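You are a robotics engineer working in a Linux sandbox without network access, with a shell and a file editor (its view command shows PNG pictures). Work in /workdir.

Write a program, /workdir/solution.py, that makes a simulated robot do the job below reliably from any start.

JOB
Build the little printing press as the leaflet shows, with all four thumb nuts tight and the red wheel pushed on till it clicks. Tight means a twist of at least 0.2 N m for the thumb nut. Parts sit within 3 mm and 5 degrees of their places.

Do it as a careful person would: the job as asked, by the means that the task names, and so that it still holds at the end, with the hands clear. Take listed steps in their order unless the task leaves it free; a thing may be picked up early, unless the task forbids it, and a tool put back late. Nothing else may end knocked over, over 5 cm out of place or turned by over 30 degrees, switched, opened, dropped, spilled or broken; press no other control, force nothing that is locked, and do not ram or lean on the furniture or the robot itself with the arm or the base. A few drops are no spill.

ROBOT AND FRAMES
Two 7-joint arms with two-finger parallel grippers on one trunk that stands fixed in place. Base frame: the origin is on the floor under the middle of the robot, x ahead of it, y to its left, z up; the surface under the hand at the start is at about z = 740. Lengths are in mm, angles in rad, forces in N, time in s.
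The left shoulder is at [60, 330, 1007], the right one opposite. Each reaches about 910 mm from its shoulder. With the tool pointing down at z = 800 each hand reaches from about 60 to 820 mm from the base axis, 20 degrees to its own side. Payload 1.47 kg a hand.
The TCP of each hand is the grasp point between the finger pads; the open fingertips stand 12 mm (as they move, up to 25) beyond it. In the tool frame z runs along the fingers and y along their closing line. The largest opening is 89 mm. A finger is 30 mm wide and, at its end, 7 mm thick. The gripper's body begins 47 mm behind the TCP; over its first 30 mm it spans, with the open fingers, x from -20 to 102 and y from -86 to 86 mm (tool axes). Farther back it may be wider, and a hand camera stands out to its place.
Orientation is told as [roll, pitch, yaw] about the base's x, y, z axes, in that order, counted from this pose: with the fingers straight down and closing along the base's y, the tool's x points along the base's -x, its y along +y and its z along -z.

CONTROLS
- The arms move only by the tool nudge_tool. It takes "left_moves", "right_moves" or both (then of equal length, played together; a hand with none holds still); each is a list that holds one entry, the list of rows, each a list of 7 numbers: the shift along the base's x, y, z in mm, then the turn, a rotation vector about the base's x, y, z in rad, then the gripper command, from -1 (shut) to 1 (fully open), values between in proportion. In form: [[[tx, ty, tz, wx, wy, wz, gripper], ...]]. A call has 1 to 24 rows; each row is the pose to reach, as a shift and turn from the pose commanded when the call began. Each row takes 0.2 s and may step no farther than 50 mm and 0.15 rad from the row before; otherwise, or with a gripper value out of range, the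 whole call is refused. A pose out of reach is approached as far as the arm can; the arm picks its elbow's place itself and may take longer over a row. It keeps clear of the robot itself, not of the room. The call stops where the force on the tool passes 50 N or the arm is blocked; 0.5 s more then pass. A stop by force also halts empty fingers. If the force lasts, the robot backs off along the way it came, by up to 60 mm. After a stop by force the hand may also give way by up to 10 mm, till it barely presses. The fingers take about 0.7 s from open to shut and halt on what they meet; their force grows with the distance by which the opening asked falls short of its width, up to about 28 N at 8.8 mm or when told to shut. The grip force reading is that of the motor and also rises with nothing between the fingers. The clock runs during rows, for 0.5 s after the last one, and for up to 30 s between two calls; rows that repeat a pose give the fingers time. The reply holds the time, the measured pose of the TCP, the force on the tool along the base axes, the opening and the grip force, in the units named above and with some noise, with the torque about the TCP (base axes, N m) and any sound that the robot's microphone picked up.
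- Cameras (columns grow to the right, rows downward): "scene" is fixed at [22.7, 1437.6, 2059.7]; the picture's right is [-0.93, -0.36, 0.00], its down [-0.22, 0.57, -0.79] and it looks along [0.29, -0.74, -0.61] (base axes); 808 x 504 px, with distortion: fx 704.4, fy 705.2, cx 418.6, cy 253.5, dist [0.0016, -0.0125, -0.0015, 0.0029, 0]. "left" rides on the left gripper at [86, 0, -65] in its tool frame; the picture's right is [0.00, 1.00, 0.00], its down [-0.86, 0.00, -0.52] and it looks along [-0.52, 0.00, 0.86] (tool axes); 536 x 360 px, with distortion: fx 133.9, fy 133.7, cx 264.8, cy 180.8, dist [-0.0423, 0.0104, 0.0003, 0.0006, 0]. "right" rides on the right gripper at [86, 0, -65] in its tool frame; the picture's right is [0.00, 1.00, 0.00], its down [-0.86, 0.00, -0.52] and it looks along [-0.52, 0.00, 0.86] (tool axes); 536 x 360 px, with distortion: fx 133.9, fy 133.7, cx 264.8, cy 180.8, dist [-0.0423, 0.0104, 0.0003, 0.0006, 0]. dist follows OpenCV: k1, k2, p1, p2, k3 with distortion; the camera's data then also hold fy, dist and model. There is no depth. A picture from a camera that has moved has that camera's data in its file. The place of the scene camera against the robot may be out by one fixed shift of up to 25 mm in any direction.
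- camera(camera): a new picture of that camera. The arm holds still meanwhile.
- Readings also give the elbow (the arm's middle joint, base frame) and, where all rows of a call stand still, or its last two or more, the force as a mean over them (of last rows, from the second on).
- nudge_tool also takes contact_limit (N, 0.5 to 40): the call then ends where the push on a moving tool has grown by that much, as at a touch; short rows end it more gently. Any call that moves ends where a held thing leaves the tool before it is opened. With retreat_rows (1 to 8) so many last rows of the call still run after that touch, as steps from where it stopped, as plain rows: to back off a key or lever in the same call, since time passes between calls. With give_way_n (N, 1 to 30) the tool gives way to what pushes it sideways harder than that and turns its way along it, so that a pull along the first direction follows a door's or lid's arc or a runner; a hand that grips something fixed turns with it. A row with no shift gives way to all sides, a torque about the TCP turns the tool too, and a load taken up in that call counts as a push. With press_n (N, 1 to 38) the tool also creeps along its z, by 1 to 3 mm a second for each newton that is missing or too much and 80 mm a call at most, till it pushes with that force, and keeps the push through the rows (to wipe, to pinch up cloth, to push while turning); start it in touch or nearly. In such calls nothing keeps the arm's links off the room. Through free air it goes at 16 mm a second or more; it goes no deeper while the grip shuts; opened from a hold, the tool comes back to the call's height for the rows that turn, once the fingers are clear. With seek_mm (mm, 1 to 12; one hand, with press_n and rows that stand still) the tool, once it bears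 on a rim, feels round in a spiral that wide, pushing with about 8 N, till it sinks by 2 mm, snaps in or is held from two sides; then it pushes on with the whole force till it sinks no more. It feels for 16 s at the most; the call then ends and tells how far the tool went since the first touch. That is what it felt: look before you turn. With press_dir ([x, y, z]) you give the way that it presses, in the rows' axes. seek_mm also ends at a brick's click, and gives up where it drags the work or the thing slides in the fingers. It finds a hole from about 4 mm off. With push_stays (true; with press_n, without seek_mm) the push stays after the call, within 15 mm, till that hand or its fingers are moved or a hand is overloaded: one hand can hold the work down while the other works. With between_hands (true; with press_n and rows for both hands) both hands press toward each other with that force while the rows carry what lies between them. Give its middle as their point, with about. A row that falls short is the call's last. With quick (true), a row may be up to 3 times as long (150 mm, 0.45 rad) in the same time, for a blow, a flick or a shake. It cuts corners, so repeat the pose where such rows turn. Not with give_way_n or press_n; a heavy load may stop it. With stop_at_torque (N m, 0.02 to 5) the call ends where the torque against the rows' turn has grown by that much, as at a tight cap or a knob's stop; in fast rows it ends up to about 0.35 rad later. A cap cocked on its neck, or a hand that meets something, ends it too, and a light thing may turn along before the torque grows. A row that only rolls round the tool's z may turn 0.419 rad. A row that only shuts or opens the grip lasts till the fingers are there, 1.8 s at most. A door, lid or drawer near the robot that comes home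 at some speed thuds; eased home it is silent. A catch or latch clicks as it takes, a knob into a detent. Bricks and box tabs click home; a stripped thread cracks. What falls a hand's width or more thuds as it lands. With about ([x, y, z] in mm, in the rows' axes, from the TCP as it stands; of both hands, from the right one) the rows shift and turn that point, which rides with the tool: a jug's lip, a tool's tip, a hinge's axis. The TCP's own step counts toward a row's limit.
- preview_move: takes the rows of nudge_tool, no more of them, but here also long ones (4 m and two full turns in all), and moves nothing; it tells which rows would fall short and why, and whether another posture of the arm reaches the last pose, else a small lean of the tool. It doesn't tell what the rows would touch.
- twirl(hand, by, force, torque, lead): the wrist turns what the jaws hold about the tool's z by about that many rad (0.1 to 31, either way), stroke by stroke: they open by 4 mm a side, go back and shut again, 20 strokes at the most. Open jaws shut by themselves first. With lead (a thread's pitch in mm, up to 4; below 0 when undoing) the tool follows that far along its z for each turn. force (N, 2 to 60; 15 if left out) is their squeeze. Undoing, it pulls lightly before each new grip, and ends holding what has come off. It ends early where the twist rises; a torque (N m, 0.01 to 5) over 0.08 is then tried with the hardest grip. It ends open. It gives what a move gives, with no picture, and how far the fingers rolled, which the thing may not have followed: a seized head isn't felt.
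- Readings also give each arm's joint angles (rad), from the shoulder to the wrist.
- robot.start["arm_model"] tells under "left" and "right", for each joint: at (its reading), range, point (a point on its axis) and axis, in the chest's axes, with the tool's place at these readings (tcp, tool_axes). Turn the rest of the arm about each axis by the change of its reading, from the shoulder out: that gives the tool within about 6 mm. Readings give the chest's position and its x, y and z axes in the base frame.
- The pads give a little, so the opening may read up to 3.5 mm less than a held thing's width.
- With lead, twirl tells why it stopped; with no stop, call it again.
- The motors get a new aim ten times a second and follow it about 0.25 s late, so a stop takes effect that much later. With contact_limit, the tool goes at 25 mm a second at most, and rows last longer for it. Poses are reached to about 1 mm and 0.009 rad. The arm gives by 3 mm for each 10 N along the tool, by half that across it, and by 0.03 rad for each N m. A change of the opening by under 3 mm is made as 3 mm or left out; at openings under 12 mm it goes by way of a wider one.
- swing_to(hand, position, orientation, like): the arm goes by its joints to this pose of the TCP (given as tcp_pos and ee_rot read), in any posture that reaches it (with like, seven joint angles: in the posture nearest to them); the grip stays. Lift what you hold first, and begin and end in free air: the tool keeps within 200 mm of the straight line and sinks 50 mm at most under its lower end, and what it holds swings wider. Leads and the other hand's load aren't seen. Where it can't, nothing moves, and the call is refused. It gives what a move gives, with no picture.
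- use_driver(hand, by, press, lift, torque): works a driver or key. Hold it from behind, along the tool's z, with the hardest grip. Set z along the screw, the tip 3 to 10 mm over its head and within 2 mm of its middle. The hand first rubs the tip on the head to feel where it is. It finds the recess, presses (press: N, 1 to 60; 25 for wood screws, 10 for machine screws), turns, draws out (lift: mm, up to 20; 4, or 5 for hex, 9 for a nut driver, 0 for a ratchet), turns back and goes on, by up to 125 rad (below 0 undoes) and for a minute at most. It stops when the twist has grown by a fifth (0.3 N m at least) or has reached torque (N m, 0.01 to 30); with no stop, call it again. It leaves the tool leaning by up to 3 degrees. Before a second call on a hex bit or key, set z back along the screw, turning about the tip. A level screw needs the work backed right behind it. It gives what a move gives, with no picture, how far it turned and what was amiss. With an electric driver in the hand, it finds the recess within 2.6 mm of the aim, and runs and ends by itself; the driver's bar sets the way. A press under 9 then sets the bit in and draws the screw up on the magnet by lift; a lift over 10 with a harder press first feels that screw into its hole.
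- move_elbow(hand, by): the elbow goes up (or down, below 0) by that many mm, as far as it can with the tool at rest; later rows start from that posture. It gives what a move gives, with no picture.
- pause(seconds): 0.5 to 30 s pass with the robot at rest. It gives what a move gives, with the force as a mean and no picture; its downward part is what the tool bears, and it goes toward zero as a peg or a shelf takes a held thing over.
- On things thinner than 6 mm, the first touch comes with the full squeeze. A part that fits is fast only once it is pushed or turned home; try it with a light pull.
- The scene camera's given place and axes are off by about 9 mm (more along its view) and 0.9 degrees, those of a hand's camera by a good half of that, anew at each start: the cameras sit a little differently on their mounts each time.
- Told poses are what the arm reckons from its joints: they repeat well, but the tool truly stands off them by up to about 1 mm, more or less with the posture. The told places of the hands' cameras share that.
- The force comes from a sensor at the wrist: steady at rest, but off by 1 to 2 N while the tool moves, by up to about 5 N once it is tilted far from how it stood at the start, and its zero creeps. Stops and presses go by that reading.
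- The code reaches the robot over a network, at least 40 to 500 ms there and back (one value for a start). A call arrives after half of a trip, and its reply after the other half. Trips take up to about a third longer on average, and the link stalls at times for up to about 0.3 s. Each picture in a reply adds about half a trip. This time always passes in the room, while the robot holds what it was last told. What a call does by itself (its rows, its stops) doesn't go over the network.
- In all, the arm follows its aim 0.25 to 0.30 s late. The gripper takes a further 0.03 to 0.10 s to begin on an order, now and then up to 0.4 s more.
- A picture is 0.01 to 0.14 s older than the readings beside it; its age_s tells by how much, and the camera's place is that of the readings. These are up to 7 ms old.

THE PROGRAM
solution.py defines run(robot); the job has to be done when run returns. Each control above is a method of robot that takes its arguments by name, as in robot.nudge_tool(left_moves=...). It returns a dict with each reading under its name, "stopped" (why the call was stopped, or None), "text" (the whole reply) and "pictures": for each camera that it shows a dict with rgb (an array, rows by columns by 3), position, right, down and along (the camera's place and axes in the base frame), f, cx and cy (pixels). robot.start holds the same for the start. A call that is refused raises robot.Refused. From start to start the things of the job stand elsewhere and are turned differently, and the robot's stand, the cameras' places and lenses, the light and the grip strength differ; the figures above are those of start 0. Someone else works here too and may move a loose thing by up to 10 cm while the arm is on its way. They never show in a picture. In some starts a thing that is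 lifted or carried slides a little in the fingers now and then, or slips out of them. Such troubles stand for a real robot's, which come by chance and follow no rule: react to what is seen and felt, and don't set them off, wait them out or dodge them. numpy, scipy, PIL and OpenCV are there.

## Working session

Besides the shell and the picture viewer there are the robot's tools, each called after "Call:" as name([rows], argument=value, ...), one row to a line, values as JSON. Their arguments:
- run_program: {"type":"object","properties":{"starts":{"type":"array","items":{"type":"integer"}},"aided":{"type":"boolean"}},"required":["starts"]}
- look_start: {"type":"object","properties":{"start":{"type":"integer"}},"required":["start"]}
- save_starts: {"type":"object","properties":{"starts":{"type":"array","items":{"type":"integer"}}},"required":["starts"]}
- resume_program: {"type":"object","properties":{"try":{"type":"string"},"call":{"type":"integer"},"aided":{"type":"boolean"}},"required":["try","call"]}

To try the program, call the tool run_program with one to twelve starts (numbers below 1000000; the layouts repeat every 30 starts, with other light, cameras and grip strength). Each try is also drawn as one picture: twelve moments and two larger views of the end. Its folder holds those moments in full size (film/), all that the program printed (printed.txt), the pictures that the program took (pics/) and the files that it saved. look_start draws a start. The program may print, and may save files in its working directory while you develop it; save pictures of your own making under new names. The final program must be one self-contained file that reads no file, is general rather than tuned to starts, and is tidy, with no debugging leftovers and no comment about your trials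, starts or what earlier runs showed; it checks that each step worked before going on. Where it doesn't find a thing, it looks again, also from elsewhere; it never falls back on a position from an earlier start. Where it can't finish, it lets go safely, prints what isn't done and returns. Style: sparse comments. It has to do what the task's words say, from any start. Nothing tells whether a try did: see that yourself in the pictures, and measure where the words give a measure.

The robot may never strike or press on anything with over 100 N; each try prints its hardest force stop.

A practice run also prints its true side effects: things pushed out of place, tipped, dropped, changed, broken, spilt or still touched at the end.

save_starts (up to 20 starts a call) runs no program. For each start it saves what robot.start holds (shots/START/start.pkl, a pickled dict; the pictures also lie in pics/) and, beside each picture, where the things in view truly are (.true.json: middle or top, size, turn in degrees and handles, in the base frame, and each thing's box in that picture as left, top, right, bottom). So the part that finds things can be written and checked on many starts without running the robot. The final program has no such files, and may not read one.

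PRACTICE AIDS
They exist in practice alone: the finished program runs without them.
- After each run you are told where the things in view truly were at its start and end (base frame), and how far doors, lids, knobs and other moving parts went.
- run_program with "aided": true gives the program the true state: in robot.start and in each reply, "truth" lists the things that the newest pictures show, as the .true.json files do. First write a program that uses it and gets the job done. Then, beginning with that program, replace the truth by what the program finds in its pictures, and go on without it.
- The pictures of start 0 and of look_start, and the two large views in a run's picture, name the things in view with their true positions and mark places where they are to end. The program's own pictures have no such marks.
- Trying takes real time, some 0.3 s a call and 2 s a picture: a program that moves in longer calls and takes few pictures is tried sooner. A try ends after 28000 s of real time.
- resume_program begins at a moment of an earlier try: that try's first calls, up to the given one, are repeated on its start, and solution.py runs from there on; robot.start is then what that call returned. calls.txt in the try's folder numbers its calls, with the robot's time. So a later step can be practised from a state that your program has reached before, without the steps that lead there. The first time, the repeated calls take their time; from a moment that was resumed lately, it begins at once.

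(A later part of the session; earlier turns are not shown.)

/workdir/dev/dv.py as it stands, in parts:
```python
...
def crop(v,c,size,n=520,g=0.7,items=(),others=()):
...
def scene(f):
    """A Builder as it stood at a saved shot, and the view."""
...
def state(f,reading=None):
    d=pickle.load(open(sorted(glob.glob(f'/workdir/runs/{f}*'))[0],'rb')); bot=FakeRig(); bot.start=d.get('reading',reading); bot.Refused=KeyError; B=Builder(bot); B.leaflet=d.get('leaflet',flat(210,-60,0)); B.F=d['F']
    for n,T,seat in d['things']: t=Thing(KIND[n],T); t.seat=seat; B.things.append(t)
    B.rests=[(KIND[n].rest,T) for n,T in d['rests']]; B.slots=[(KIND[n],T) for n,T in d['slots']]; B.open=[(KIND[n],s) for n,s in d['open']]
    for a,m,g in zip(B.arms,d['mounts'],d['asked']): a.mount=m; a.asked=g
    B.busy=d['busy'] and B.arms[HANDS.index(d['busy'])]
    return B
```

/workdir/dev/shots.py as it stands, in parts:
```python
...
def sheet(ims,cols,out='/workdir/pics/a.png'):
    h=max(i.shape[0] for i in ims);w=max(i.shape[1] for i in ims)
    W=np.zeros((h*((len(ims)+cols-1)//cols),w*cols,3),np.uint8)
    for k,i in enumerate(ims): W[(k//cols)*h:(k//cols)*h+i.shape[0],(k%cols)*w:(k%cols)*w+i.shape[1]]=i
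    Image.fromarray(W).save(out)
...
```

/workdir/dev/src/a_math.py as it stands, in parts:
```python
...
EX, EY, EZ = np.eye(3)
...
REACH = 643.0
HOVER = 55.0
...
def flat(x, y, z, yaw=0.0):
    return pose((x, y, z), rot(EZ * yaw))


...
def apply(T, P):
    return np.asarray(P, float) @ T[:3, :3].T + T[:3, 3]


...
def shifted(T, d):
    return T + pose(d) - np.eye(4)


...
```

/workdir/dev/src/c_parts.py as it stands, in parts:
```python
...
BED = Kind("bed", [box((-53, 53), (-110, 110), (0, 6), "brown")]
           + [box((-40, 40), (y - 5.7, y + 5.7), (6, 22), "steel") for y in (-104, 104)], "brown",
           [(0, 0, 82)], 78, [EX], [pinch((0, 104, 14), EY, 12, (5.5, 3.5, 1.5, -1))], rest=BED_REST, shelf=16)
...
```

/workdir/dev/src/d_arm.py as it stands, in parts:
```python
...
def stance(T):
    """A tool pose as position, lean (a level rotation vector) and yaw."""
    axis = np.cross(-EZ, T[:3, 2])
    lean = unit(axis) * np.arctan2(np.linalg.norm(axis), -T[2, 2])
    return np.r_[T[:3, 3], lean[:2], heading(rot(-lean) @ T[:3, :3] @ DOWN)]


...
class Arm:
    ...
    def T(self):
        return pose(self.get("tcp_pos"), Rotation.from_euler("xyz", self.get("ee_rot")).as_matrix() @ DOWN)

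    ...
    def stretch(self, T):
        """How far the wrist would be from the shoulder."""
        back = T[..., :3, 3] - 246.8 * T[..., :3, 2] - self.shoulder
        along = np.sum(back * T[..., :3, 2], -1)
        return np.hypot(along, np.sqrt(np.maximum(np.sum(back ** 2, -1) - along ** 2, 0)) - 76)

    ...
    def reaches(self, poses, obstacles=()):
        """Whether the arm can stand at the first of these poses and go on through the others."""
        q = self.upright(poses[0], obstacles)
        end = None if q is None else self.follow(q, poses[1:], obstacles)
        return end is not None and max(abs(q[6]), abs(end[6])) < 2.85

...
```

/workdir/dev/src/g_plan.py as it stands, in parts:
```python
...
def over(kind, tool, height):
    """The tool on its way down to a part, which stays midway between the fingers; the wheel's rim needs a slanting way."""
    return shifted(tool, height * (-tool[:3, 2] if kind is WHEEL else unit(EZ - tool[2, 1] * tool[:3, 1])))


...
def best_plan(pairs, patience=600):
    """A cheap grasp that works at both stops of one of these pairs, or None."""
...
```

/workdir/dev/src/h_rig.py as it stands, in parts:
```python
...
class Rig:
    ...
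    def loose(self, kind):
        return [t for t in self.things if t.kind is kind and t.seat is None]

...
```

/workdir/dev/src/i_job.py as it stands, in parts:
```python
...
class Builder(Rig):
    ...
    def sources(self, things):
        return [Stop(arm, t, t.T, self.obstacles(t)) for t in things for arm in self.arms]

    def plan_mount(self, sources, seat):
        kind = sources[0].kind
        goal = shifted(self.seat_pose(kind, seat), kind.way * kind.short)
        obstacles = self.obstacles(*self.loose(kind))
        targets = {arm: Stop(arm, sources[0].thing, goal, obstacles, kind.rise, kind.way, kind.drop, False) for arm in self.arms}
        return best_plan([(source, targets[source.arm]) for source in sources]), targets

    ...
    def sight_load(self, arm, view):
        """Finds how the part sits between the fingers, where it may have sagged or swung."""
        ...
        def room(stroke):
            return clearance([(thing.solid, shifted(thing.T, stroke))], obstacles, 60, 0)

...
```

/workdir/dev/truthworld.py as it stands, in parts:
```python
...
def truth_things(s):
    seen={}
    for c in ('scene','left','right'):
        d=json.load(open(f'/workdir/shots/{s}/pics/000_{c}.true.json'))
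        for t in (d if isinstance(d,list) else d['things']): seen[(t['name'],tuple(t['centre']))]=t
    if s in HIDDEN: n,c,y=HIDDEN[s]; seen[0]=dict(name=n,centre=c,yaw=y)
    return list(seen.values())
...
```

Call:
run_program(starts=[101,114,90,91,93,106,108,118], aided=true)

```text
start 101: the program ran to its end; ended at 2000 s after 733 calls; force stops 0; side effects: none; picture: runs/032_start101/film.png
truly, at the start (base frame, mm): bronze bearing middle [433.0, -80.0, 750.0], turned -5.0 degrees; white bearing middle [724.0, -571.0, 753.0], turned 16.0 degrees; black bridge middle [430.0, -256.0, 753.0], turned -46.0 degrees; bronze bearing middle [517.0, -506.0, 750.0], turned -109.0 degrees; white bearing middle [613.0, -534.0, 753.0], turned 44.0 degrees; black bridge middle [502.0, -391.0, 753.0], turned 56.0 degrees; drive roller middle [672.0, 83.0, 766.0], turned -88.0 degrees; dark top roller middle [683.0, 159.0, 768.0], turned -88.0 degrees; orange guide roller middle [681.0, 226.0, 757.0], turned -88.0 degrees; orange guide roller middle [679.0, 276.0, 757.0], turned -88.0 degrees; brown press bed middle [678.0, -359.0, 767.0], turned -116.0 degrees; thumb nut middle [783.0, -81.0, 747.0], turned -140.0 degrees; thumb nut middle [541.0, 286.0, 747.0], turned 132.0 degrees; thumb nut middle [504.0, 45.0, 747.0], turned -54.0 degrees; thumb nut middle [415.0, 118.0, 747.0], turned 22.0 degrees; red hand wheel middle [817.0, 93.0, 798.0], turned -114.0 degrees
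truly, at the end (base frame, mm): bronze bearing middle [590.0, -100.0, 801.0], turned -90.0 degrees; white bearing middle [590.0, -100.0, 853.0], turned 90.0 degrees; black bridge middle [710.0, -100.0, 881.0], turned -90.0 degrees; white bearing middle [710.0, -100.0, 853.0], turned 90.0 degrees; black bridge middle [590.0, -99.0, 881.0], turned 90.0 degrees; drive roller middle [637.0, -100.0, 804.0], turned -90.0 degrees; dark top roller middle [651.0, -100.0, 848.0], turned 90.0 degrees; orange guide roller middle [650.0, -20.0, 813.0], turned 90.0 degrees; orange guide roller middle [650.0, -180.0, 813.0], turned 90.0 degrees; brown press bed middle [651.0, -101.0, 833.0], turned 90.0 degrees; thumb nut middle [710.0, -58.0, 883.0], turned 180.0 degrees; thumb nut middle [590.0, -58.0, 883.0], turned -37.0 degrees; thumb nut middle [655.0, -141.0, 836.0], turned -60.0 degrees; thumb nut middle [710.0, -142.0, 883.0], turned 140.0 degrees; red hand wheel middle [817.0, 93.0, 798.0], turned -114.0 degrees; bed rest middle [678.0, -359.0, 748.0], turned -116.0 degrees
Not finished: no thumb nut was found.
Not done: thumb nut 4, wheel 1

start 114: the program ran to its end; ended at 1818 s after 627 calls; force stops 0; side effects: none; picture: runs/032_start114/film.png
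truly, at the start (base frame, mm): bronze bearing middle [469.0, -369.0, 750.0], turned 168.0 degrees; white bearing middle [639.0, -523.0, 753.0], turned 46.0 degrees; black bridge middle [546.0, -258.0, 753.0], turned 116.0 degrees; bronze bearing middle [463.0, -80.0, 750.0], turned 86.0 degrees; white bearing middle [581.0, -374.0, 753.0], turned 8.0 degrees; black bridge middle [484.0, -461.0, 753.0], turned 145.0 degrees; drive roller middle [650.0, 77.0, 766.0], turned -74.0 degrees; dark top roller middle [643.0, 153.0, 768.0], turned -74.0 degrees; orange guide roller middle [625.0, 217.0, 757.0], turned -74.0 degrees; orange guide roller middle [611.0, 265.0, 757.0], turned -74.0 degrees; brown press bed middle [794.0, -246.0, 761.0], turned -87.0 degrees; thumb nut middle [355.0, -12.0, 747.0], turned -135.0 degrees; thumb nut middle [533.0, -6.0, 747.0], turned 65.0 degrees; thumb nut middle [495.0, -136.0, 747.0], turned -32.0 degrees; thumb nut middle [368.0, 230.0, 747.0], turned 50.0 degrees; red hand wheel middle [787.0, 63.0, 798.0], turned -91.0 degrees
truly, at the end (base frame, mm): bronze bearing middle [590.0, -150.0, 801.0], turned -90.0 degrees; black bridge middle [710.0, -149.0, 881.0], turned -89.0 degrees; white bearing middle [590.0, -150.0, 853.0], turned 90.0 degrees; black bridge middle [590.0, -149.0, 881.0], turned -90.0 degrees; drive roller middle [637.0, -150.0, 804.0], turned -90.0 degrees; dark top roller middle [651.0, -149.0, 848.0], turned 90.0 degrees; orange guide roller middle [650.0, -230.0, 813.0], turned 90.0 degrees; orange guide roller middle [651.0, -70.0, 813.0], turned 90.0 degrees; brown press bed middle [651.0, -150.0, 833.0], turned -90.0 degrees; thumb nut middle [590.0, -108.0, 883.0], turned 14.0 degrees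; thumb nut middle [710.0, -192.0, 883.0], turned 179.0 degrees; thumb nut middle [590.0, -192.0, 883.0], turned -58.0 degrees; thumb nut middle [710.0, -108.0, 883.0], turned 40.0 degrees; red hand wheel middle [561.0, -150.0, 804.0], turned -90.0 degrees

start 90: the program ran to its end; ended at 2119 s after 813 calls; force stops 0; side effects: none; picture: runs/032_start90/film.png
truly, at the start (base frame, mm): bronze bearing middle [452.0, -98.0, 750.0], turned 0.0 degrees; white bearing middle [373.0, -361.0, 753.0], turned -21.0 degrees; black bridge middle [473.0, -328.0, 753.0], turned -170.0 degrees; bronze bearing middle [805.0, -234.0, 750.0], turned -43.0 degrees; white bearing middle [567.0, -285.0, 753.0], turned 48.0 degrees; black bridge middle [497.0, -472.0, 753.0], turned -180.0 degrees; drive roller middle [652.0, 123.0, 766.0], turned -74.0 degrees; dark top roller middle [645.0, 199.0, 768.0], turned -74.0 degrees; orange guide roller middle [626.0, 263.0, 757.0], turned -74.0 degrees; orange guide roller middle [613.0, 311.0, 757.0], turned -74.0 degrees; brown press bed middle [711.0, -419.0, 767.0], turned -85.0 degrees; thumb nut middle [485.0, -220.0, 747.0], turned 1.0 degrees; thumb nut middle [533.0, -144.0, 747.0], turned 125.0 degrees; thumb nut middle [781.0, 279.0, 747.0], turned -135.0 degrees; red hand wheel middle [816.0, -12.0, 798.0], turned -76.0 degrees
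truly, at the end (base frame, mm): black bridge middle [590.0, -100.0, 881.0], turned -90.0 degrees; bronze bearing middle [590.0, -100.0, 801.0], turned 90.0 degrees; white bearing middle [590.0, -99.0, 853.0], turned -90.0 degrees; black bridge middle [710.0, -100.0, 881.0], turned -90.0 degrees; drive roller middle [637.0, -100.0, 804.0], turned -90.0 degrees; dark top roller middle [651.0, -99.0, 848.0], turned 90.0 degrees; orange guide roller middle [650.0, -180.0, 813.0], turned 90.0 degrees; orange guide roller middle [651.0, -20.0, 813.0], turned 90.0 degrees; brown press bed middle [649.0, -101.0, 833.0], turned 90.0 degrees; thumb nut middle [710.0, -58.0, 883.0], turned -145.0 degrees; thumb nut middle [710.0, -142.0, 883.0], turned 111.0 degrees; thumb nut middle [590.0, -142.0, 883.0], turned 35.0 degrees; thumb nut middle [590.0, -58.0, 883.0], turned -69.0 degrees; red hand wheel middle [561.0, -100.0, 804.0], turned -90.0 degrees

start 91: the program ran to its end; ended at 1825 s after 601 calls; force stops 0; side effects: none; picture: runs/032_start91/film.png
truly, at the start (base frame, mm): bronze bearing middle [447.0, -208.0, 750.0], turned 69.0 degrees; white bearing middle [791.0, -156.0, 753.0], turned -148.0 degrees; black bridge middle [392.0, -324.0, 753.0], turned -103.0 degrees; bronze bearing middle [765.0, -335.0, 750.0], turned 96.0 degrees; white bearing middle [517.0, -457.0, 753.0], turned -74.0 degrees; black bridge middle [436.0, -523.0, 753.0], turned -34.0 degrees; drive roller middle [645.0, 53.0, 766.0], turned -97.0 degrees; dark top roller middle [669.0, 126.0, 768.0], turned -97.0 degrees; orange guide roller middle [677.0, 192.0, 757.0], turned -97.0 degrees; orange guide roller middle [684.0, 242.0, 757.0], turned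 -97.0 degrees; brown press bed middle [747.0, -503.0, 767.0], turned -82.0 degrees; thumb nut middle [518.0, -133.0, 747.0], turned -49.0 degrees; thumb nut middle [408.0, 107.0, 747.0], turned 10.0 degrees; thumb nut middle [466.0, 255.0, 747.0], turned -16.0 degrees; red hand wheel middle [805.0, 56.0, 798.0], turned -67.0 degrees; roller rest middle [670.0, 141.0, 748.0], turned -97.0 degrees
truly, at the end (base frame, mm): black bridge middle [709.0, -150.0, 881.0], turned -90.0 degrees; bronze bearing middle [590.0, -150.0, 801.0], turned 90.0 degrees; white bearing middle [590.0, -150.0, 853.0], turned -90.0 degrees; black bridge middle [590.0, -149.0, 881.0], turned 90.0 degrees; drive roller middle [637.0, -150.0, 804.0], turned -90.0 degrees; dark top roller middle [651.0, -150.0, 848.0], turned -90.0 degrees; orange guide roller middle [649.0, -230.0, 813.0], turned -90.0 degrees; orange guide roller middle [650.0, -70.0, 813.0], turned 90.0 degrees; brown press bed middle [651.0, -149.0, 833.0], turned -90.0 degrees; thumb nut middle [590.0, -108.0, 883.0], turned 110.0 degrees; thumb nut middle [710.0, -192.0, 883.0], turned -17.0 degrees; thumb nut middle [710.0, -108.0, 883.0], turned -27.0 degrees; thumb nut middle [590.0, -192.0, 883.0], turned -137.0 degrees; red hand wheel middle [561.0, -150.0, 804.0], turned -90.0 degrees; bed rest middle [696.0, -484.0, 748.0], turned -60.0 degrees

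start 93: the program ran to its end; ended at 1808 s after 606 calls; force stops 0; side effects: none; picture: runs/032_start93/film.png
truly, at the start (base frame, mm): bronze bearing middle [542.0, -218.0, 750.0], turned -16.0 degrees; white bearing middle [533.0, -322.0, 753.0], turned 101.0 degrees; black bridge middle [459.0, -202.0, 753.0], turned 136.0 degrees; bronze bearing middle [400.0, -35.0, 750.0], turned 135.0 degrees; white bearing middle [345.0, -299.0, 753.0], turned 137.0 degrees; black bridge middle [537.0, -475.0, 753.0], turned -96.0 degrees; drive roller middle [653.0, 111.0, 766.0], turned -96.0 degrees; dark top roller middle [675.0, 185.0, 768.0], turned -96.0 degrees; orange guide roller middle [682.0, 251.0, 757.0], turned -96.0 degrees; orange guide roller middle [687.0, 301.0, 757.0], turned -96.0 degrees; brown press bed middle [692.0, -329.0, 765.0], turned -168.0 degrees; thumb nut middle [786.0, -109.0, 747.0], turned 160.0 degrees; thumb nut middle [484.0, 28.0, 747.0], turned 85.0 degrees; thumb nut middle [449.0, -114.0, 747.0], turned 141.0 degrees; thumb nut middle [475.0, 109.0, 747.0], turned 60.0 degrees; red hand wheel middle [813.0, 112.0, 798.0], turned -72.0 degrees
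truly, at the end (base frame, mm): bronze bearing middle [590.0, -100.0, 801.0], turned -90.0 degrees; white bearing middle [710.0, -100.0, 853.0], turned -90.0 degrees; black bridge middle [591.0, -100.0, 881.0], turned 90.0 degrees; white bearing middle [590.0, -100.0, 853.0], turned 90.0 degrees; black bridge middle [710.0, -100.0, 881.0], turned -90.0 degrees; drive roller middle [637.0, -100.0, 804.0], turned -90.0 degrees; dark top roller middle [651.0, -100.0, 848.0], turned -90.0 degrees; orange guide roller middle [650.0, -180.0, 813.0], turned 90.0 degrees; orange guide roller middle [649.0, -19.0, 813.0], turned 90.0 degrees; brown press bed middle [651.0, -100.0, 833.0], turned -90.0 degrees; thumb nut middle [710.0, -58.0, 883.0], turned 122.0 degrees; thumb nut middle [590.0, -142.0, 883.0], turned -163.0 degrees; thumb nut middle [710.0, -142.0, 883.0], turned -95.0 degrees; thumb nut middle [590.0, -58.0, 883.0], turned -99.0 degrees; red hand wheel middle [561.0, -100.0, 804.0], turned -90.0 degrees

start 106: the program ran to its end; ended at 1691 s after 619 calls; force stops 0; side effects: none; picture: runs/032_start106/film.png
truly, at the start (base frame, mm): bronze bearing middle [623.0, -98.0, 750.0], turned 58.0 degrees; white bearing middle [483.0, -164.0, 753.0], turned -9.0 degrees; black bridge middle [480.0, -31.0, 753.0], turned -164.0 degrees; bronze bearing middle [489.0, -224.0, 750.0], turned 157.0 degrees; white bearing middle [595.0, -191.0, 753.0], turned -112.0 degrees; black bridge middle [560.0, -378.0, 753.0], turned 68.0 degrees; drive roller middle [654.0, 287.0, 766.0], turned -73.0 degrees; dark top roller middle [646.0, 363.0, 768.0], turned -73.0 degrees; orange guide roller middle [626.0, 427.0, 757.0], turned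 -73.0 degrees; orange guide roller middle [612.0, 475.0, 757.0], turned -73.0 degrees; brown press bed middle [736.0, -225.0, 763.0], turned -77.0 degrees; thumb nut middle [508.0, 106.0, 747.0], turned -112.0 degrees; thumb nut middle [791.0, 120.0, 747.0], turned 158.0 degrees; thumb nut middle [760.0, 504.0, 747.0], turned 115.0 degrees; thumb nut middle [511.0, 413.0, 747.0], turned 61.0 degrees; red hand wheel middle [794.0, 252.0, 798.0], turned -110.0 degrees
truly, at the end (base frame, mm): bronze bearing middle [590.0, 100.0, 801.0], turned 90.0 degrees; white bearing middle [710.0, 100.0, 853.0], turned -90.0 degrees; black bridge middle [710.0, 101.0, 881.0], turned 90.0 degrees; white bearing middle [590.0, 100.0, 853.0], turned -90.0 degrees; black bridge middle [590.0, 101.0, 881.0], turned 90.0 degrees; drive roller middle [637.0, 100.0, 804.0], turned -90.0 degrees; dark top roller middle [650.0, 100.0, 848.0], turned -90.0 degrees; orange guide roller middle [650.0, 20.0, 813.0], turned 90.0 degrees; orange guide roller middle [650.0, 180.0, 813.0], turned -90.0 degrees; brown press bed middle [649.0, 100.0, 833.0], turned 90.0 degrees; thumb nut middle [590.0, 142.0, 883.0], turned -19.0 degrees; thumb nut middle [710.0, 58.0, 883.0], turned -15.0 degrees; thumb nut middle [590.0, 58.0, 883.0], turned -169.0 degrees; thumb nut middle [710.0, 142.0, 883.0], turned -107.0 degrees; red hand wheel middle [561.0, 100.0, 804.0], turned -90.0 degrees; roller rest middle [641.0, 377.0, 748.0], turned -73.0 degrees

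start 108: the program ran to its end; ended at 1929 s after 702 calls; force stops 0; side effects: none; picture: runs/032_start108/film.png
truly, at the start (base frame, mm): bronze bearing middle [606.0, -217.0, 750.0], turned -6.0 degrees; white bearing middle [454.0, -167.0, 753.0], turned 45.0 degrees; black bridge middle [793.0, -91.0, 753.0], turned -34.0 degrees; bronze bearing middle [506.0, -374.0, 750.0], turned 140.0 degrees; white bearing middle [485.0, -243.0, 753.0], turned 58.0 degrees; black bridge middle [471.0, -82.0, 753.0], turned 123.0 degrees; drive roller middle [662.0, 198.0, 766.0], turned -91.0 degrees; dark top roller middle [677.0, 273.0, 768.0], turned -91.0 degrees; orange guide roller middle [679.0, 340.0, 757.0], turned -91.0 degrees; orange guide roller middle [680.0, 390.0, 757.0], turned -91.0 degrees; brown press bed middle [750.0, -342.0, 767.0], turned 73.0 degrees; thumb nut middle [769.0, -3.0, 747.0], turned 40.0 degrees; thumb nut middle [464.0, 96.0, 747.0], turned -120.0 degrees; thumb nut middle [504.0, 417.0, 747.0], turned -116.0 degrees; red hand wheel middle [804.0, 208.0, 798.0], turned -90.0 degrees; roller rest middle [678.0, 288.0, 748.0], turned -91.0 degrees
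truly, at the end (base frame, mm): white bearing middle [710.0, 0.0, 853.0], turned 90.0 degrees; black bridge middle [710.0, -1.0, 881.0], turned -90.0 degrees; bronze bearing middle [590.0, 0.0, 801.0], turned 90.0 degrees; white bearing middle [590.0, 0.0, 853.0], turned 90.0 degrees; black bridge middle [590.0, 0.0, 881.0], turned -90.0 degrees; drive roller middle [637.0, 0.0, 804.0], turned -90.0 degrees; dark top roller middle [650.0, 0.0, 848.0], turned 90.0 degrees; orange guide roller middle [650.0, -80.0, 813.0], turned -90.0 degrees; orange guide roller middle [651.0, 81.0, 813.0], turned -90.0 degrees; brown press bed middle [651.0, -1.0, 833.0], turned 90.0 degrees; thumb nut middle [590.0, 42.0, 883.0], turned -113.0 degrees; thumb nut middle [590.0, -42.0, 883.0], turned 58.0 degrees; thumb nut middle [710.0, -42.0, 883.0], turned 2.0 degrees; thumb nut middle [710.0, 42.0, 883.0], turned 125.0 degrees; red hand wheel middle [561.0, 0.0, 804.0], turned -90.0 degrees

start 118: the program ran to its end; ended at 1600 s after 831 calls; force stops 0; side effects: none; picture: runs/032_start118/film.png
truly, at the start (base frame, mm): white bearing middle [532.0, -519.0, 753.0], turned 52.0 degrees; black bridge middle [354.0, -409.0, 753.0], turned -78.0 degrees; bronze bearing middle [624.0, -594.0, 750.0], turned 152.0 degrees; white bearing middle [635.0, -664.0, 753.0], turned 7.0 degrees; black bridge middle [630.0, -431.0, 753.0], turned 39.0 degrees; drive roller middle [658.0, 9.0, 766.0], turned -95.0 degrees; dark top roller middle [678.0, 83.0, 768.0], turned -95.0 degrees; orange guide roller middle [684.0, 150.0, 757.0], turned -95.0 degrees; orange guide roller middle [688.0, 199.0, 757.0], turned -95.0 degrees; brown press bed middle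 [855.0, -515.0, 764.0], turned -176.0 degrees; thumb nut middle [412.0, -85.0, 747.0], turned -70.0 degrees; thumb nut middle [496.0, 34.0, 747.0], turned 56.0 degrees; thumb nut middle [828.0, 116.0, 747.0], turned 33.0 degrees; thumb nut middle [520.0, 269.0, 747.0], turned 51.0 degrees; red hand wheel middle [804.0, -27.0, 798.0], turned -102.0 degrees
truly, at the end (base frame, mm): bronze bearing middle [710.0, -200.0, 801.0], turned -90.0 degrees; white bearing middle [532.0, -519.0, 753.0], turned 52.0 degrees; black bridge middle [354.0, -409.0, 753.0], turned -78.0 degrees; bronze bearing middle [590.0, -200.0, 801.0], turned -90.0 degrees; white bearing middle [635.0, -664.0, 753.0], turned 7.0 degrees; black bridge middle [630.0, -431.0, 753.0], turned 39.0 degrees; drive roller middle [636.0, -200.0, 804.0], turned -90.0 degrees; dark top roller middle [678.0, 83.0, 768.0], turned -95.0 degrees; orange guide roller middle [649.0, -280.0, 813.0], turned -90.0 degrees; orange guide roller middle [651.0, -120.0, 813.0], turned 90.0 degrees; brown press bed middle [908.0, -522.0, 761.0], turned -179.0 degrees; thumb nut middle [412.0, -85.0, 747.0], turned -70.0 degrees; thumb nut middle [496.0, 34.0, 747.0], turned 56.0 degrees; thumb nut middle [828.0, 116.0, 747.0], turned 33.0 degrees; thumb nut middle [520.0, 269.0, 747.0], turned 51.0 degrees; red hand wheel middle [804.0, -27.0, 798.0], turned -102.0 degrees
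Not finished: no bed can be taken.
Not done: bed 1, top roller 1, white bearing 1, white bearing 2, bridge 1, bridge 2, thumb nut 1, thumb nut 2, thumb nut 3, thumb nut 4, wheel 1
```

```bash
cd /workdir/dev; grep -v " ok " o0.txt | cut -c1-130 | head -12; grep -n -A32 "mount bed 0" ../runs/032_start118/log.txt | cut -c1-170 | head -44; echo; grep -n -B12 -A8 -m1 "thumb nut slipped\|does not go in\|nut is not in\|does not get" ../runs/032_start101/log.txt | cut -c1-220; grep -n "!!" ../runs/032_start101/log.txt | cut -c1-120
```

```text
      !! there is no free way | push wheel
95: 176    410 mount bed 0
96- 176    410   shift
97- 176    410   make_room bed@[ 852. -516.  765.]
98- 176    410   drag bed@[ 852. -516.  765.]
99- 176    410     drag plan <right bed@[ 852. -516.  765.] w0 gap24 d0 [ -3. -10. 165.]->[ -3. -10. 165.]> [ 77.27 -20.71   0.  ]
100- 179    420     creep [-0.3  0.4 -0. ] [-0.1  0.   0.2] 
101- 182    428     creep [-0.5  0.2  0.5] [-1.5  1.   2. ] 
102- 184    431     forget bed@[ 929. -536.  765.]
103- 184    431     search_near [ 929. -536.]
104- 191    444       near [ 929. -536.] ['bed@[ 906. -523.  760.] lie5 truth-est [1.8 1.1 0.8]'] missing []
105- 191    444   shift
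106- 191    444   make_room bed@[ 906. -523.  760.]
107- 191    444   drag bed@[ 906. -523.  760.]
108- 191    444     drag plan None None
109- 191    444   rake bed@[ 906. -523.  760.]
110- 191    444   forget bed@[ 906. -523.  760.] True
111- 191    444   !! Trouble no bed can be taken
112- 191    444 search_near [ 906. -523.]
113- 197    455   near [ 906. -523.] ['bed@[ 906. -523.  760.] lie5 truth-est [1.8 0.9 0.6]'] missing []
114: 197    455 mount bed 0
115- 197    455   shift
116- 197    455   make_room bed@[ 906. -523.  760.]
117- 197    455   drag bed@[ 906. -523.  760.]
118- 197    455     drag plan None None
119- 197    455   rake bed@[ 906. -523.  760.]
120- 197    455   forget bed@[ 906. -523.  760.] True
121- 197    455   !! Trouble no bed can be taken
122- 197    455 search_near [ 906. -523.]
123- 203    466   near [ 906. -523.] ['bed@[ 906. -523.  760.] lie5 truth-est [1.8 1.1 1. ]'] missing []
124: 203    466 mount bed 0
125- 203    466   shift
126- 203    466   make_room bed@[ 906. -523.  760.]
127- 203    466   drag bed@[ 906. -523.  760.]
128- 203    466     drag plan None None
129- 203    466   rake bed@[ 906. -523.  760.]
130- 203    466   forget bed@[ 906. -523.  760.] True
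131- 203    466   !! Trouble no bed can be taken
132- 203    466 search_near [ 906. -523.]
133- 209    477   near [ 906. -523.] [] missing ['bed']
134: 209    477 mount bed 0
135- 209    477   search
136- 224    505     swing left
137- 242    538     swing left
138- 250    552     swing left

203- 343    902     load 0.65 [-0.7 -0.1  0.2  0.  -0.2  0.1] truth-est [-0.1  1.4  0.4]
204- 343    902     frame [-0.1  0.1  0.5]
205- 346    908     creep [-0.1 -0.   1. ] [-1.1 -1.8  3.2] 
206- 349    913 frame [-0.3  0.   0.3]
207- 349    913 gauge [-0.2 -0.1 -1.8] 0.73 2.5 truth-est [-0.1  1.2  0.2]
208- 349    913 mount thumb nut 0
209- 349    913   take <right thumb nut@[505.  45. 748.] w24.8 gap49 d0 [-0.  5.  3.]->[   2.   -5. -156.]>
210- 352    923     examine 0.56 [-0.8  0.3 -0.2 -0.  -0.   0. ] truth-est [ 0.1  0.1 -0.5]
211- 353    929     creep [ 0.  -0.   0.4] [-0.5  0.   0.2] 
212- 355    932     held gap 24.4 truth-est [ 0.1  1.1 28.5]
213- 355    932   set_in <right thumb nut@[504.  45. 748.] w24.8 gap49 d0 [-0.  5.  3.]->[   2.   -5. -156.]> 0
214- 356    934     .. nudge_tool stop= stopped in row 4 (right hand): the held thing left the tool; the commanded pose is now the measured one heard= None  [('right', array([505.,  44., 901.]), array([ 1.,  1., -0.]))]
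215: 356    934     !! Trouble the thumb nut slipped
216- 356    934 forget thumb nut@[504.  44. 880.]
217- 356    934 search_near [504.  44.]
218- 363    947   near [504.  44.] ['thumb nut@[417. 117. 747.] lie0 truth-est [-1.6  1.2 -0.1]', 'thumb nut@[400.  20. 748.] lie0 truth-est [ 0.1  0.7 -0.5]', 'thumb nut@[492.  11. 747.] lie180 truth-est [-0.1  0.  -0.5
219- 363    947 mount thumb nut 0
220- 363    947   take <right thumb nut@[400.  20. 748.] w24.8 gap49 d0 [ -0.  -5. 180.]->[   2.   -5. -156.]>
221- 366    955     examine 0.54 [ 0.3  0.2 -0.1  0.  -0.  -0. ] truth-est [-0.2  0.5 -0.4]
222- 367    961     creep [0.5 0.2 0.5] [-0.3  0.1  0.2] 
223- 369    964     held gap 24.4 truth-est [-0.2 -0.5 27.6]
12:  33     95     !! Trouble the guide roller slipped
25:  50    159   !! Trouble the guide roller slipped
215: 356    934     !! Trouble the thumb nut slipped
285: 578   1695     !! Trouble the thumb nut has slid in the fingers
308: 615   1772 !! Trouble the thumb nut is not in its seat
321: 732   1993   !! Stuck no thumb nut was found
```

```bash
cd /workdir/dev; sed -n 272,322p ../runs/032_start101/log.txt | cut -c1-190; python - <<'E'
from truthworld import *
print([ (t['name'],t['centre'],t['yaw']) for t in truth_things(28) if 'bed' in t['name']])
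E
ls ../runs/032_start118/state*; grep -n " F \[" ../runs/032_start118/log.txt
```

```text
 555   1646       load 0.44 [ 0.6  0.   0.2 -0.   0.  -0. ] truth-est [-0.7  0.8  0.3]
 557   1650       creep [ 0.6  0.2 -0.2] [-0.1 -0.1 -0.1] 
 559   1654       forget thumb nut@[431. -10. 762.]
 559   1654     search_near [431. -10.]
 562   1659       swing left
 568   1668       near [431. -10.] ['thumb nut@[421. -11. 752.] lie90 truth-est [-1.3  1.9 -0.2]'] missing []
 568   1668   take <left thumb nut@[421. -11. 752.] w24.8 gap49 d0 [-35.   0.  89.]->[ 27. -48.  30.]>
 571   1676     examine 0.54 [-0.7 -0.3  0.1 -0.   0.  -0.3] truth-est [-0.7  2.2 -0.3]
 572   1682     creep [ 0.1  0.5 -0.5] [ 0.4  0.  -0.3] 
 574   1686     held gap 23.2 truth-est [-0.7  1.2 27.7]
 574   1686   set_in <left thumb nut@[421. -11. 752.] w24.8 gap49 d0 [-35.   1.  89.]->[ 27. -48.  30.]> 3
 578   1695     load 0.42 [10.9  0.   4.6  0.1  1.3 -0.1] truth-est [ 2.3  1.3 12.3]
 578   1695     frame [ 1.4 -0.4 -0.3]
 578   1695     !! Trouble the thumb nut has slid in the fingers
 578   1695 put_back left
 578   1695   set_down left
 582   1705     load 0.11 [-1.   0.  -0.2 -0.   0.1  0. ] truth-est [-0.3 12.5 -2.6]
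 584   1709     creep [0.1 0.3 5.4] [-0.2  0.5  1. ] STOP
 586   1713     forget thumb nut@[421. -11. 752.]
 586   1713 search_near [421. -11.]
 593   1724   near [421. -11.] ['thumb nut@[422.   0. 752.] lie90 truth-est [-0.9  1.6 -0.2]'] missing []
 593   1724 mount thumb nut 3
 593   1724   take <left thumb nut@[422.   0. 752.] w24.8 gap49 d0 [-35.   2.  87.]->[ 27. -48.  30.]>
 596   1733     examine 0.5 [-0.2 -0.2  0.1 -0.   0.   0.4] truth-est [-0.6  1.8 -0.3]
 597   1739     creep [-0.2 -0.8 -0.1] [-0.6  0.   0.4] 
 599   1742     held gap 23.2 truth-est [-0.6  1.8 26.7]
 599   1742   set_in <left thumb nut@[422.   0. 752.] w24.8 gap49 d0 [-35.   1.  88.]->[ 27. -48.  30.]> 3
 603   1751     load 0.4 [11.2  0.2  4.6  0.1  2.  -0.1] truth-est [ 2.2  1.4 12.3]
 603   1751     frame [ 1.4 -0.2 -0. ]
 606   1757     creep [-0.3  0.2 -0.2] [-0.3  0.   0.4] 
 609   1761 frame [ 1.7  0.  -0.2]
 609   1761 gauge [ 0.  -0.   0.1] 0.13 -2.5 truth-est [ 63.6   1.1 -53.5]
 611   1766 swing left
 615   1772 frame [-0.1 -0.1 -0.1]
 615   1772 gauge [-0.2 -0.7  0.4] 0.08 -2.5 truth-est [ 63.6   1.1 -53.5]
 615   1772 forget thumb nut@[ 591. -143.  890.]
 615   1772 !! Trouble the thumb nut is not in its seat
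 615   1772 search_near [ 591. -143.]
 621   1783   near [ 591. -143.] [] missing ['thumb nut']
 621   1783 mount thumb nut 3
 621   1783   search
 653   1849     swing left
 661   1863     swing left
 664   1867     swing right
 684   1907     swing right
 692   1920     swing right
 715   1967     swing left
 721   1977     swing left
 732   1993     searched False
 732   1993   !! Stuck no thumb nut was found
 733   2000 end; cpu 187
[('brown press bed', [855.0, -515.0, 764.0], -176.0)]
../runs/032_start118/state_0029.pkl
../runs/032_start118/state_0071.pkl
../runs/032_start118/state_0089.pkl
../runs/032_start118/state_0111.pkl
../runs/032_start118/state_0128.pkl
../runs/032_start118/state_0145.pkl
../runs/032_start118/state_0176.pkl
../runs/032_start118/state_0824.pkl
5:  29     49   F [ 648.89 -200.53  739.96] -0.13 [209. -15.] 16 things []
```

```bash
cd /workdir/dev; export OMP_NUM_THREADS=1 OPENBLAS_NUM_THREADS=1; cat > t_x.py <<'E'
from dv import *
B=state('032_start118/state_0176'); bed=B.loose(BED)[0]; print(bed.T.round(3)); 
for lf in (B.leaflet,flat(210,-60,0)):
    B.leaflet=lf
    S=B.sources([bed]); print([len(s.cost) for s in S],[bool(best_plan([(s,s)])) for s in S])
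    p,tg=B.plan_mount(B.sources([bed]),0); print(p,[len(t.cost) for t in tg.values()])
s=B.sources([bed])[1]
for i in np.argsort(s.cost)[:6]:
    tool=s.tools[i]; hv=over(BED,tool,HOVER); print(stance(tool).round(2),s.cost[i].round(2),s.room(12,tool,shifted(tool,15*EZ)),s.arm.stretch(hv).round(),REACH,[s.room(12+sp,*(over(BED,tool,d) for d in (0,20,38,HOVER))) for sp in (24,16,10)],s.arm.reaches([hv,tool],s.obstacles))
for b in bed.T@BED.turns: print(apply(b,(0,104,14)))
ims=[]
for f in ('032_start101/shot_0578','032_start101/shot_0603'):
    B,a,v=scene(f); t=a.load; h=t.hold; T0=a.T@h; print(B.sight_load(a,v)); T1=a.T@t.hold
    ims+=[crop(v,apply(T0,t.solid.middle),90,400,items=it) for it in ([],[(t.solid,T0)],[(t.solid,T1)])]
sheet(ims,3,'/workdir/pics/a.png')
E
python t_x.py; grep -h -A4 "set_in <.*thumb nut" ../runs/03[12]*/log.txt | grep creep | awk '{$1="";$2="";print}' | head -24
```

```text
[[   0.07    0.99    0.12  851.03]
 [  -1.      0.07    0.01 -516.01]
 [   0.     -0.12    0.99  754.18]
 [   0.      0.      0.      1.  ]]
[0, 56] [False, False]
None [50, 180]
[0, 56] [False, False]
None [50, 180]
[ 751.08 -514.2   797.72   -0.45    0.08    1.66] 0.53 5.0 648.0 643.0 [5.0, 5.0, 5.0] False
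[ 751.08 -514.2   797.72   -0.45    0.08   -1.48] 0.53 5.0 648.0 643.0 [5.0, 5.0, 5.0] False
[ 751.24 -513.34  799.52   -0.45    0.08    1.66] 0.54 5.0 649.0 643.0 [5.0, 5.0, 5.0] False
[ 751.24 -513.34  799.52   -0.45    0.08   -1.48] 0.54 5.0 649.0 643.0 [5.0, 5.0, 5.0] False
[ 751.39 -512.47  801.31   -0.45    0.08    1.66] 0.54 5.0 649.0 643.0 [5.0, 5.0, 5.0] False
[ 751.39 -512.47  801.31   -0.45    0.08   -1.48] 0.54 5.0 649.0 643.0 [5.0, 5.0, 5.0] False
[ 955.72 -509.05  755.99]
[ 749.58 -522.64  780.19]
0.41981608053531816
0.3964275668046967
  creep [-0.5 -0.1 10. ] [ 0.1 0.1 -0.2] STOP
  creep [-0. 0.2 1.6] [ 6.5 1.9 -1.3] STOP
  creep [-0.1 -0.1 0.8] [-0.3 0.1 2.1]
  creep [-0.1 -0.2 1.5] [-0.2 -0.4 0.2] STOP
  creep [-0.3 0.3 10. ] [ 0.1 0.2 -0.3] STOP
  creep [-0.3 -0.5 1.7] [ 1.7 -0.7 -0.2] STOP
  creep [0.1 0.1 1.8] [0.5 0.3 0.7] STOP
  creep [-0.3 -0.1 2.1] [0.1 0.1 0.6] STOP
  creep [0.3 0.2 1.5] [ 0.4 -0.4 0.3] STOP
  creep [-0.3 -0.4 1.7] [-0.3 -0.5 0.4] STOP
  creep [0.3 0.2 1. ] [-0.2 0. 1.1] STOP
  creep [ 0.1 -0.5 1.8] [0.2 0.1 0.9] STOP
  creep [0.2 0.2 2. ] [0.3 0. 0.5] STOP
  creep [-0.4 -0.1 1.9] [ 0. -0.1 0.5] STOP
  creep [ 0.3 -0.5 1.6] [-0.1 -0.3 0.5] STOP
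  creep [ 0.4 -0.6 1.8] [ 0.4 -0.3 0.6] STOP
  creep [ 0.1 -0.2 1.9] [-0.1 0. 0.7] STOP
  creep [ 0.2 -0.7 10.3] [-0.3 0. 0. ] STOP
  creep [ 0. -0. 1.5] [ 4.7 0.5 -0.5] STOP
  creep [0.3 0.2 0.9] [0.3 1. 0.8] STOP
  creep [0. 0.4 2. ] [0.2 0.2 0.6] STOP
  creep [ 0.3 -0.1 1.7] [-0.7 -0.2 3. ]
  creep [-0.4 -0.2 1.6] [0.1 0.4 0.5] STOP
  creep [-0.4 0. 1.5] [-0.8 -0.3 3.3]
```

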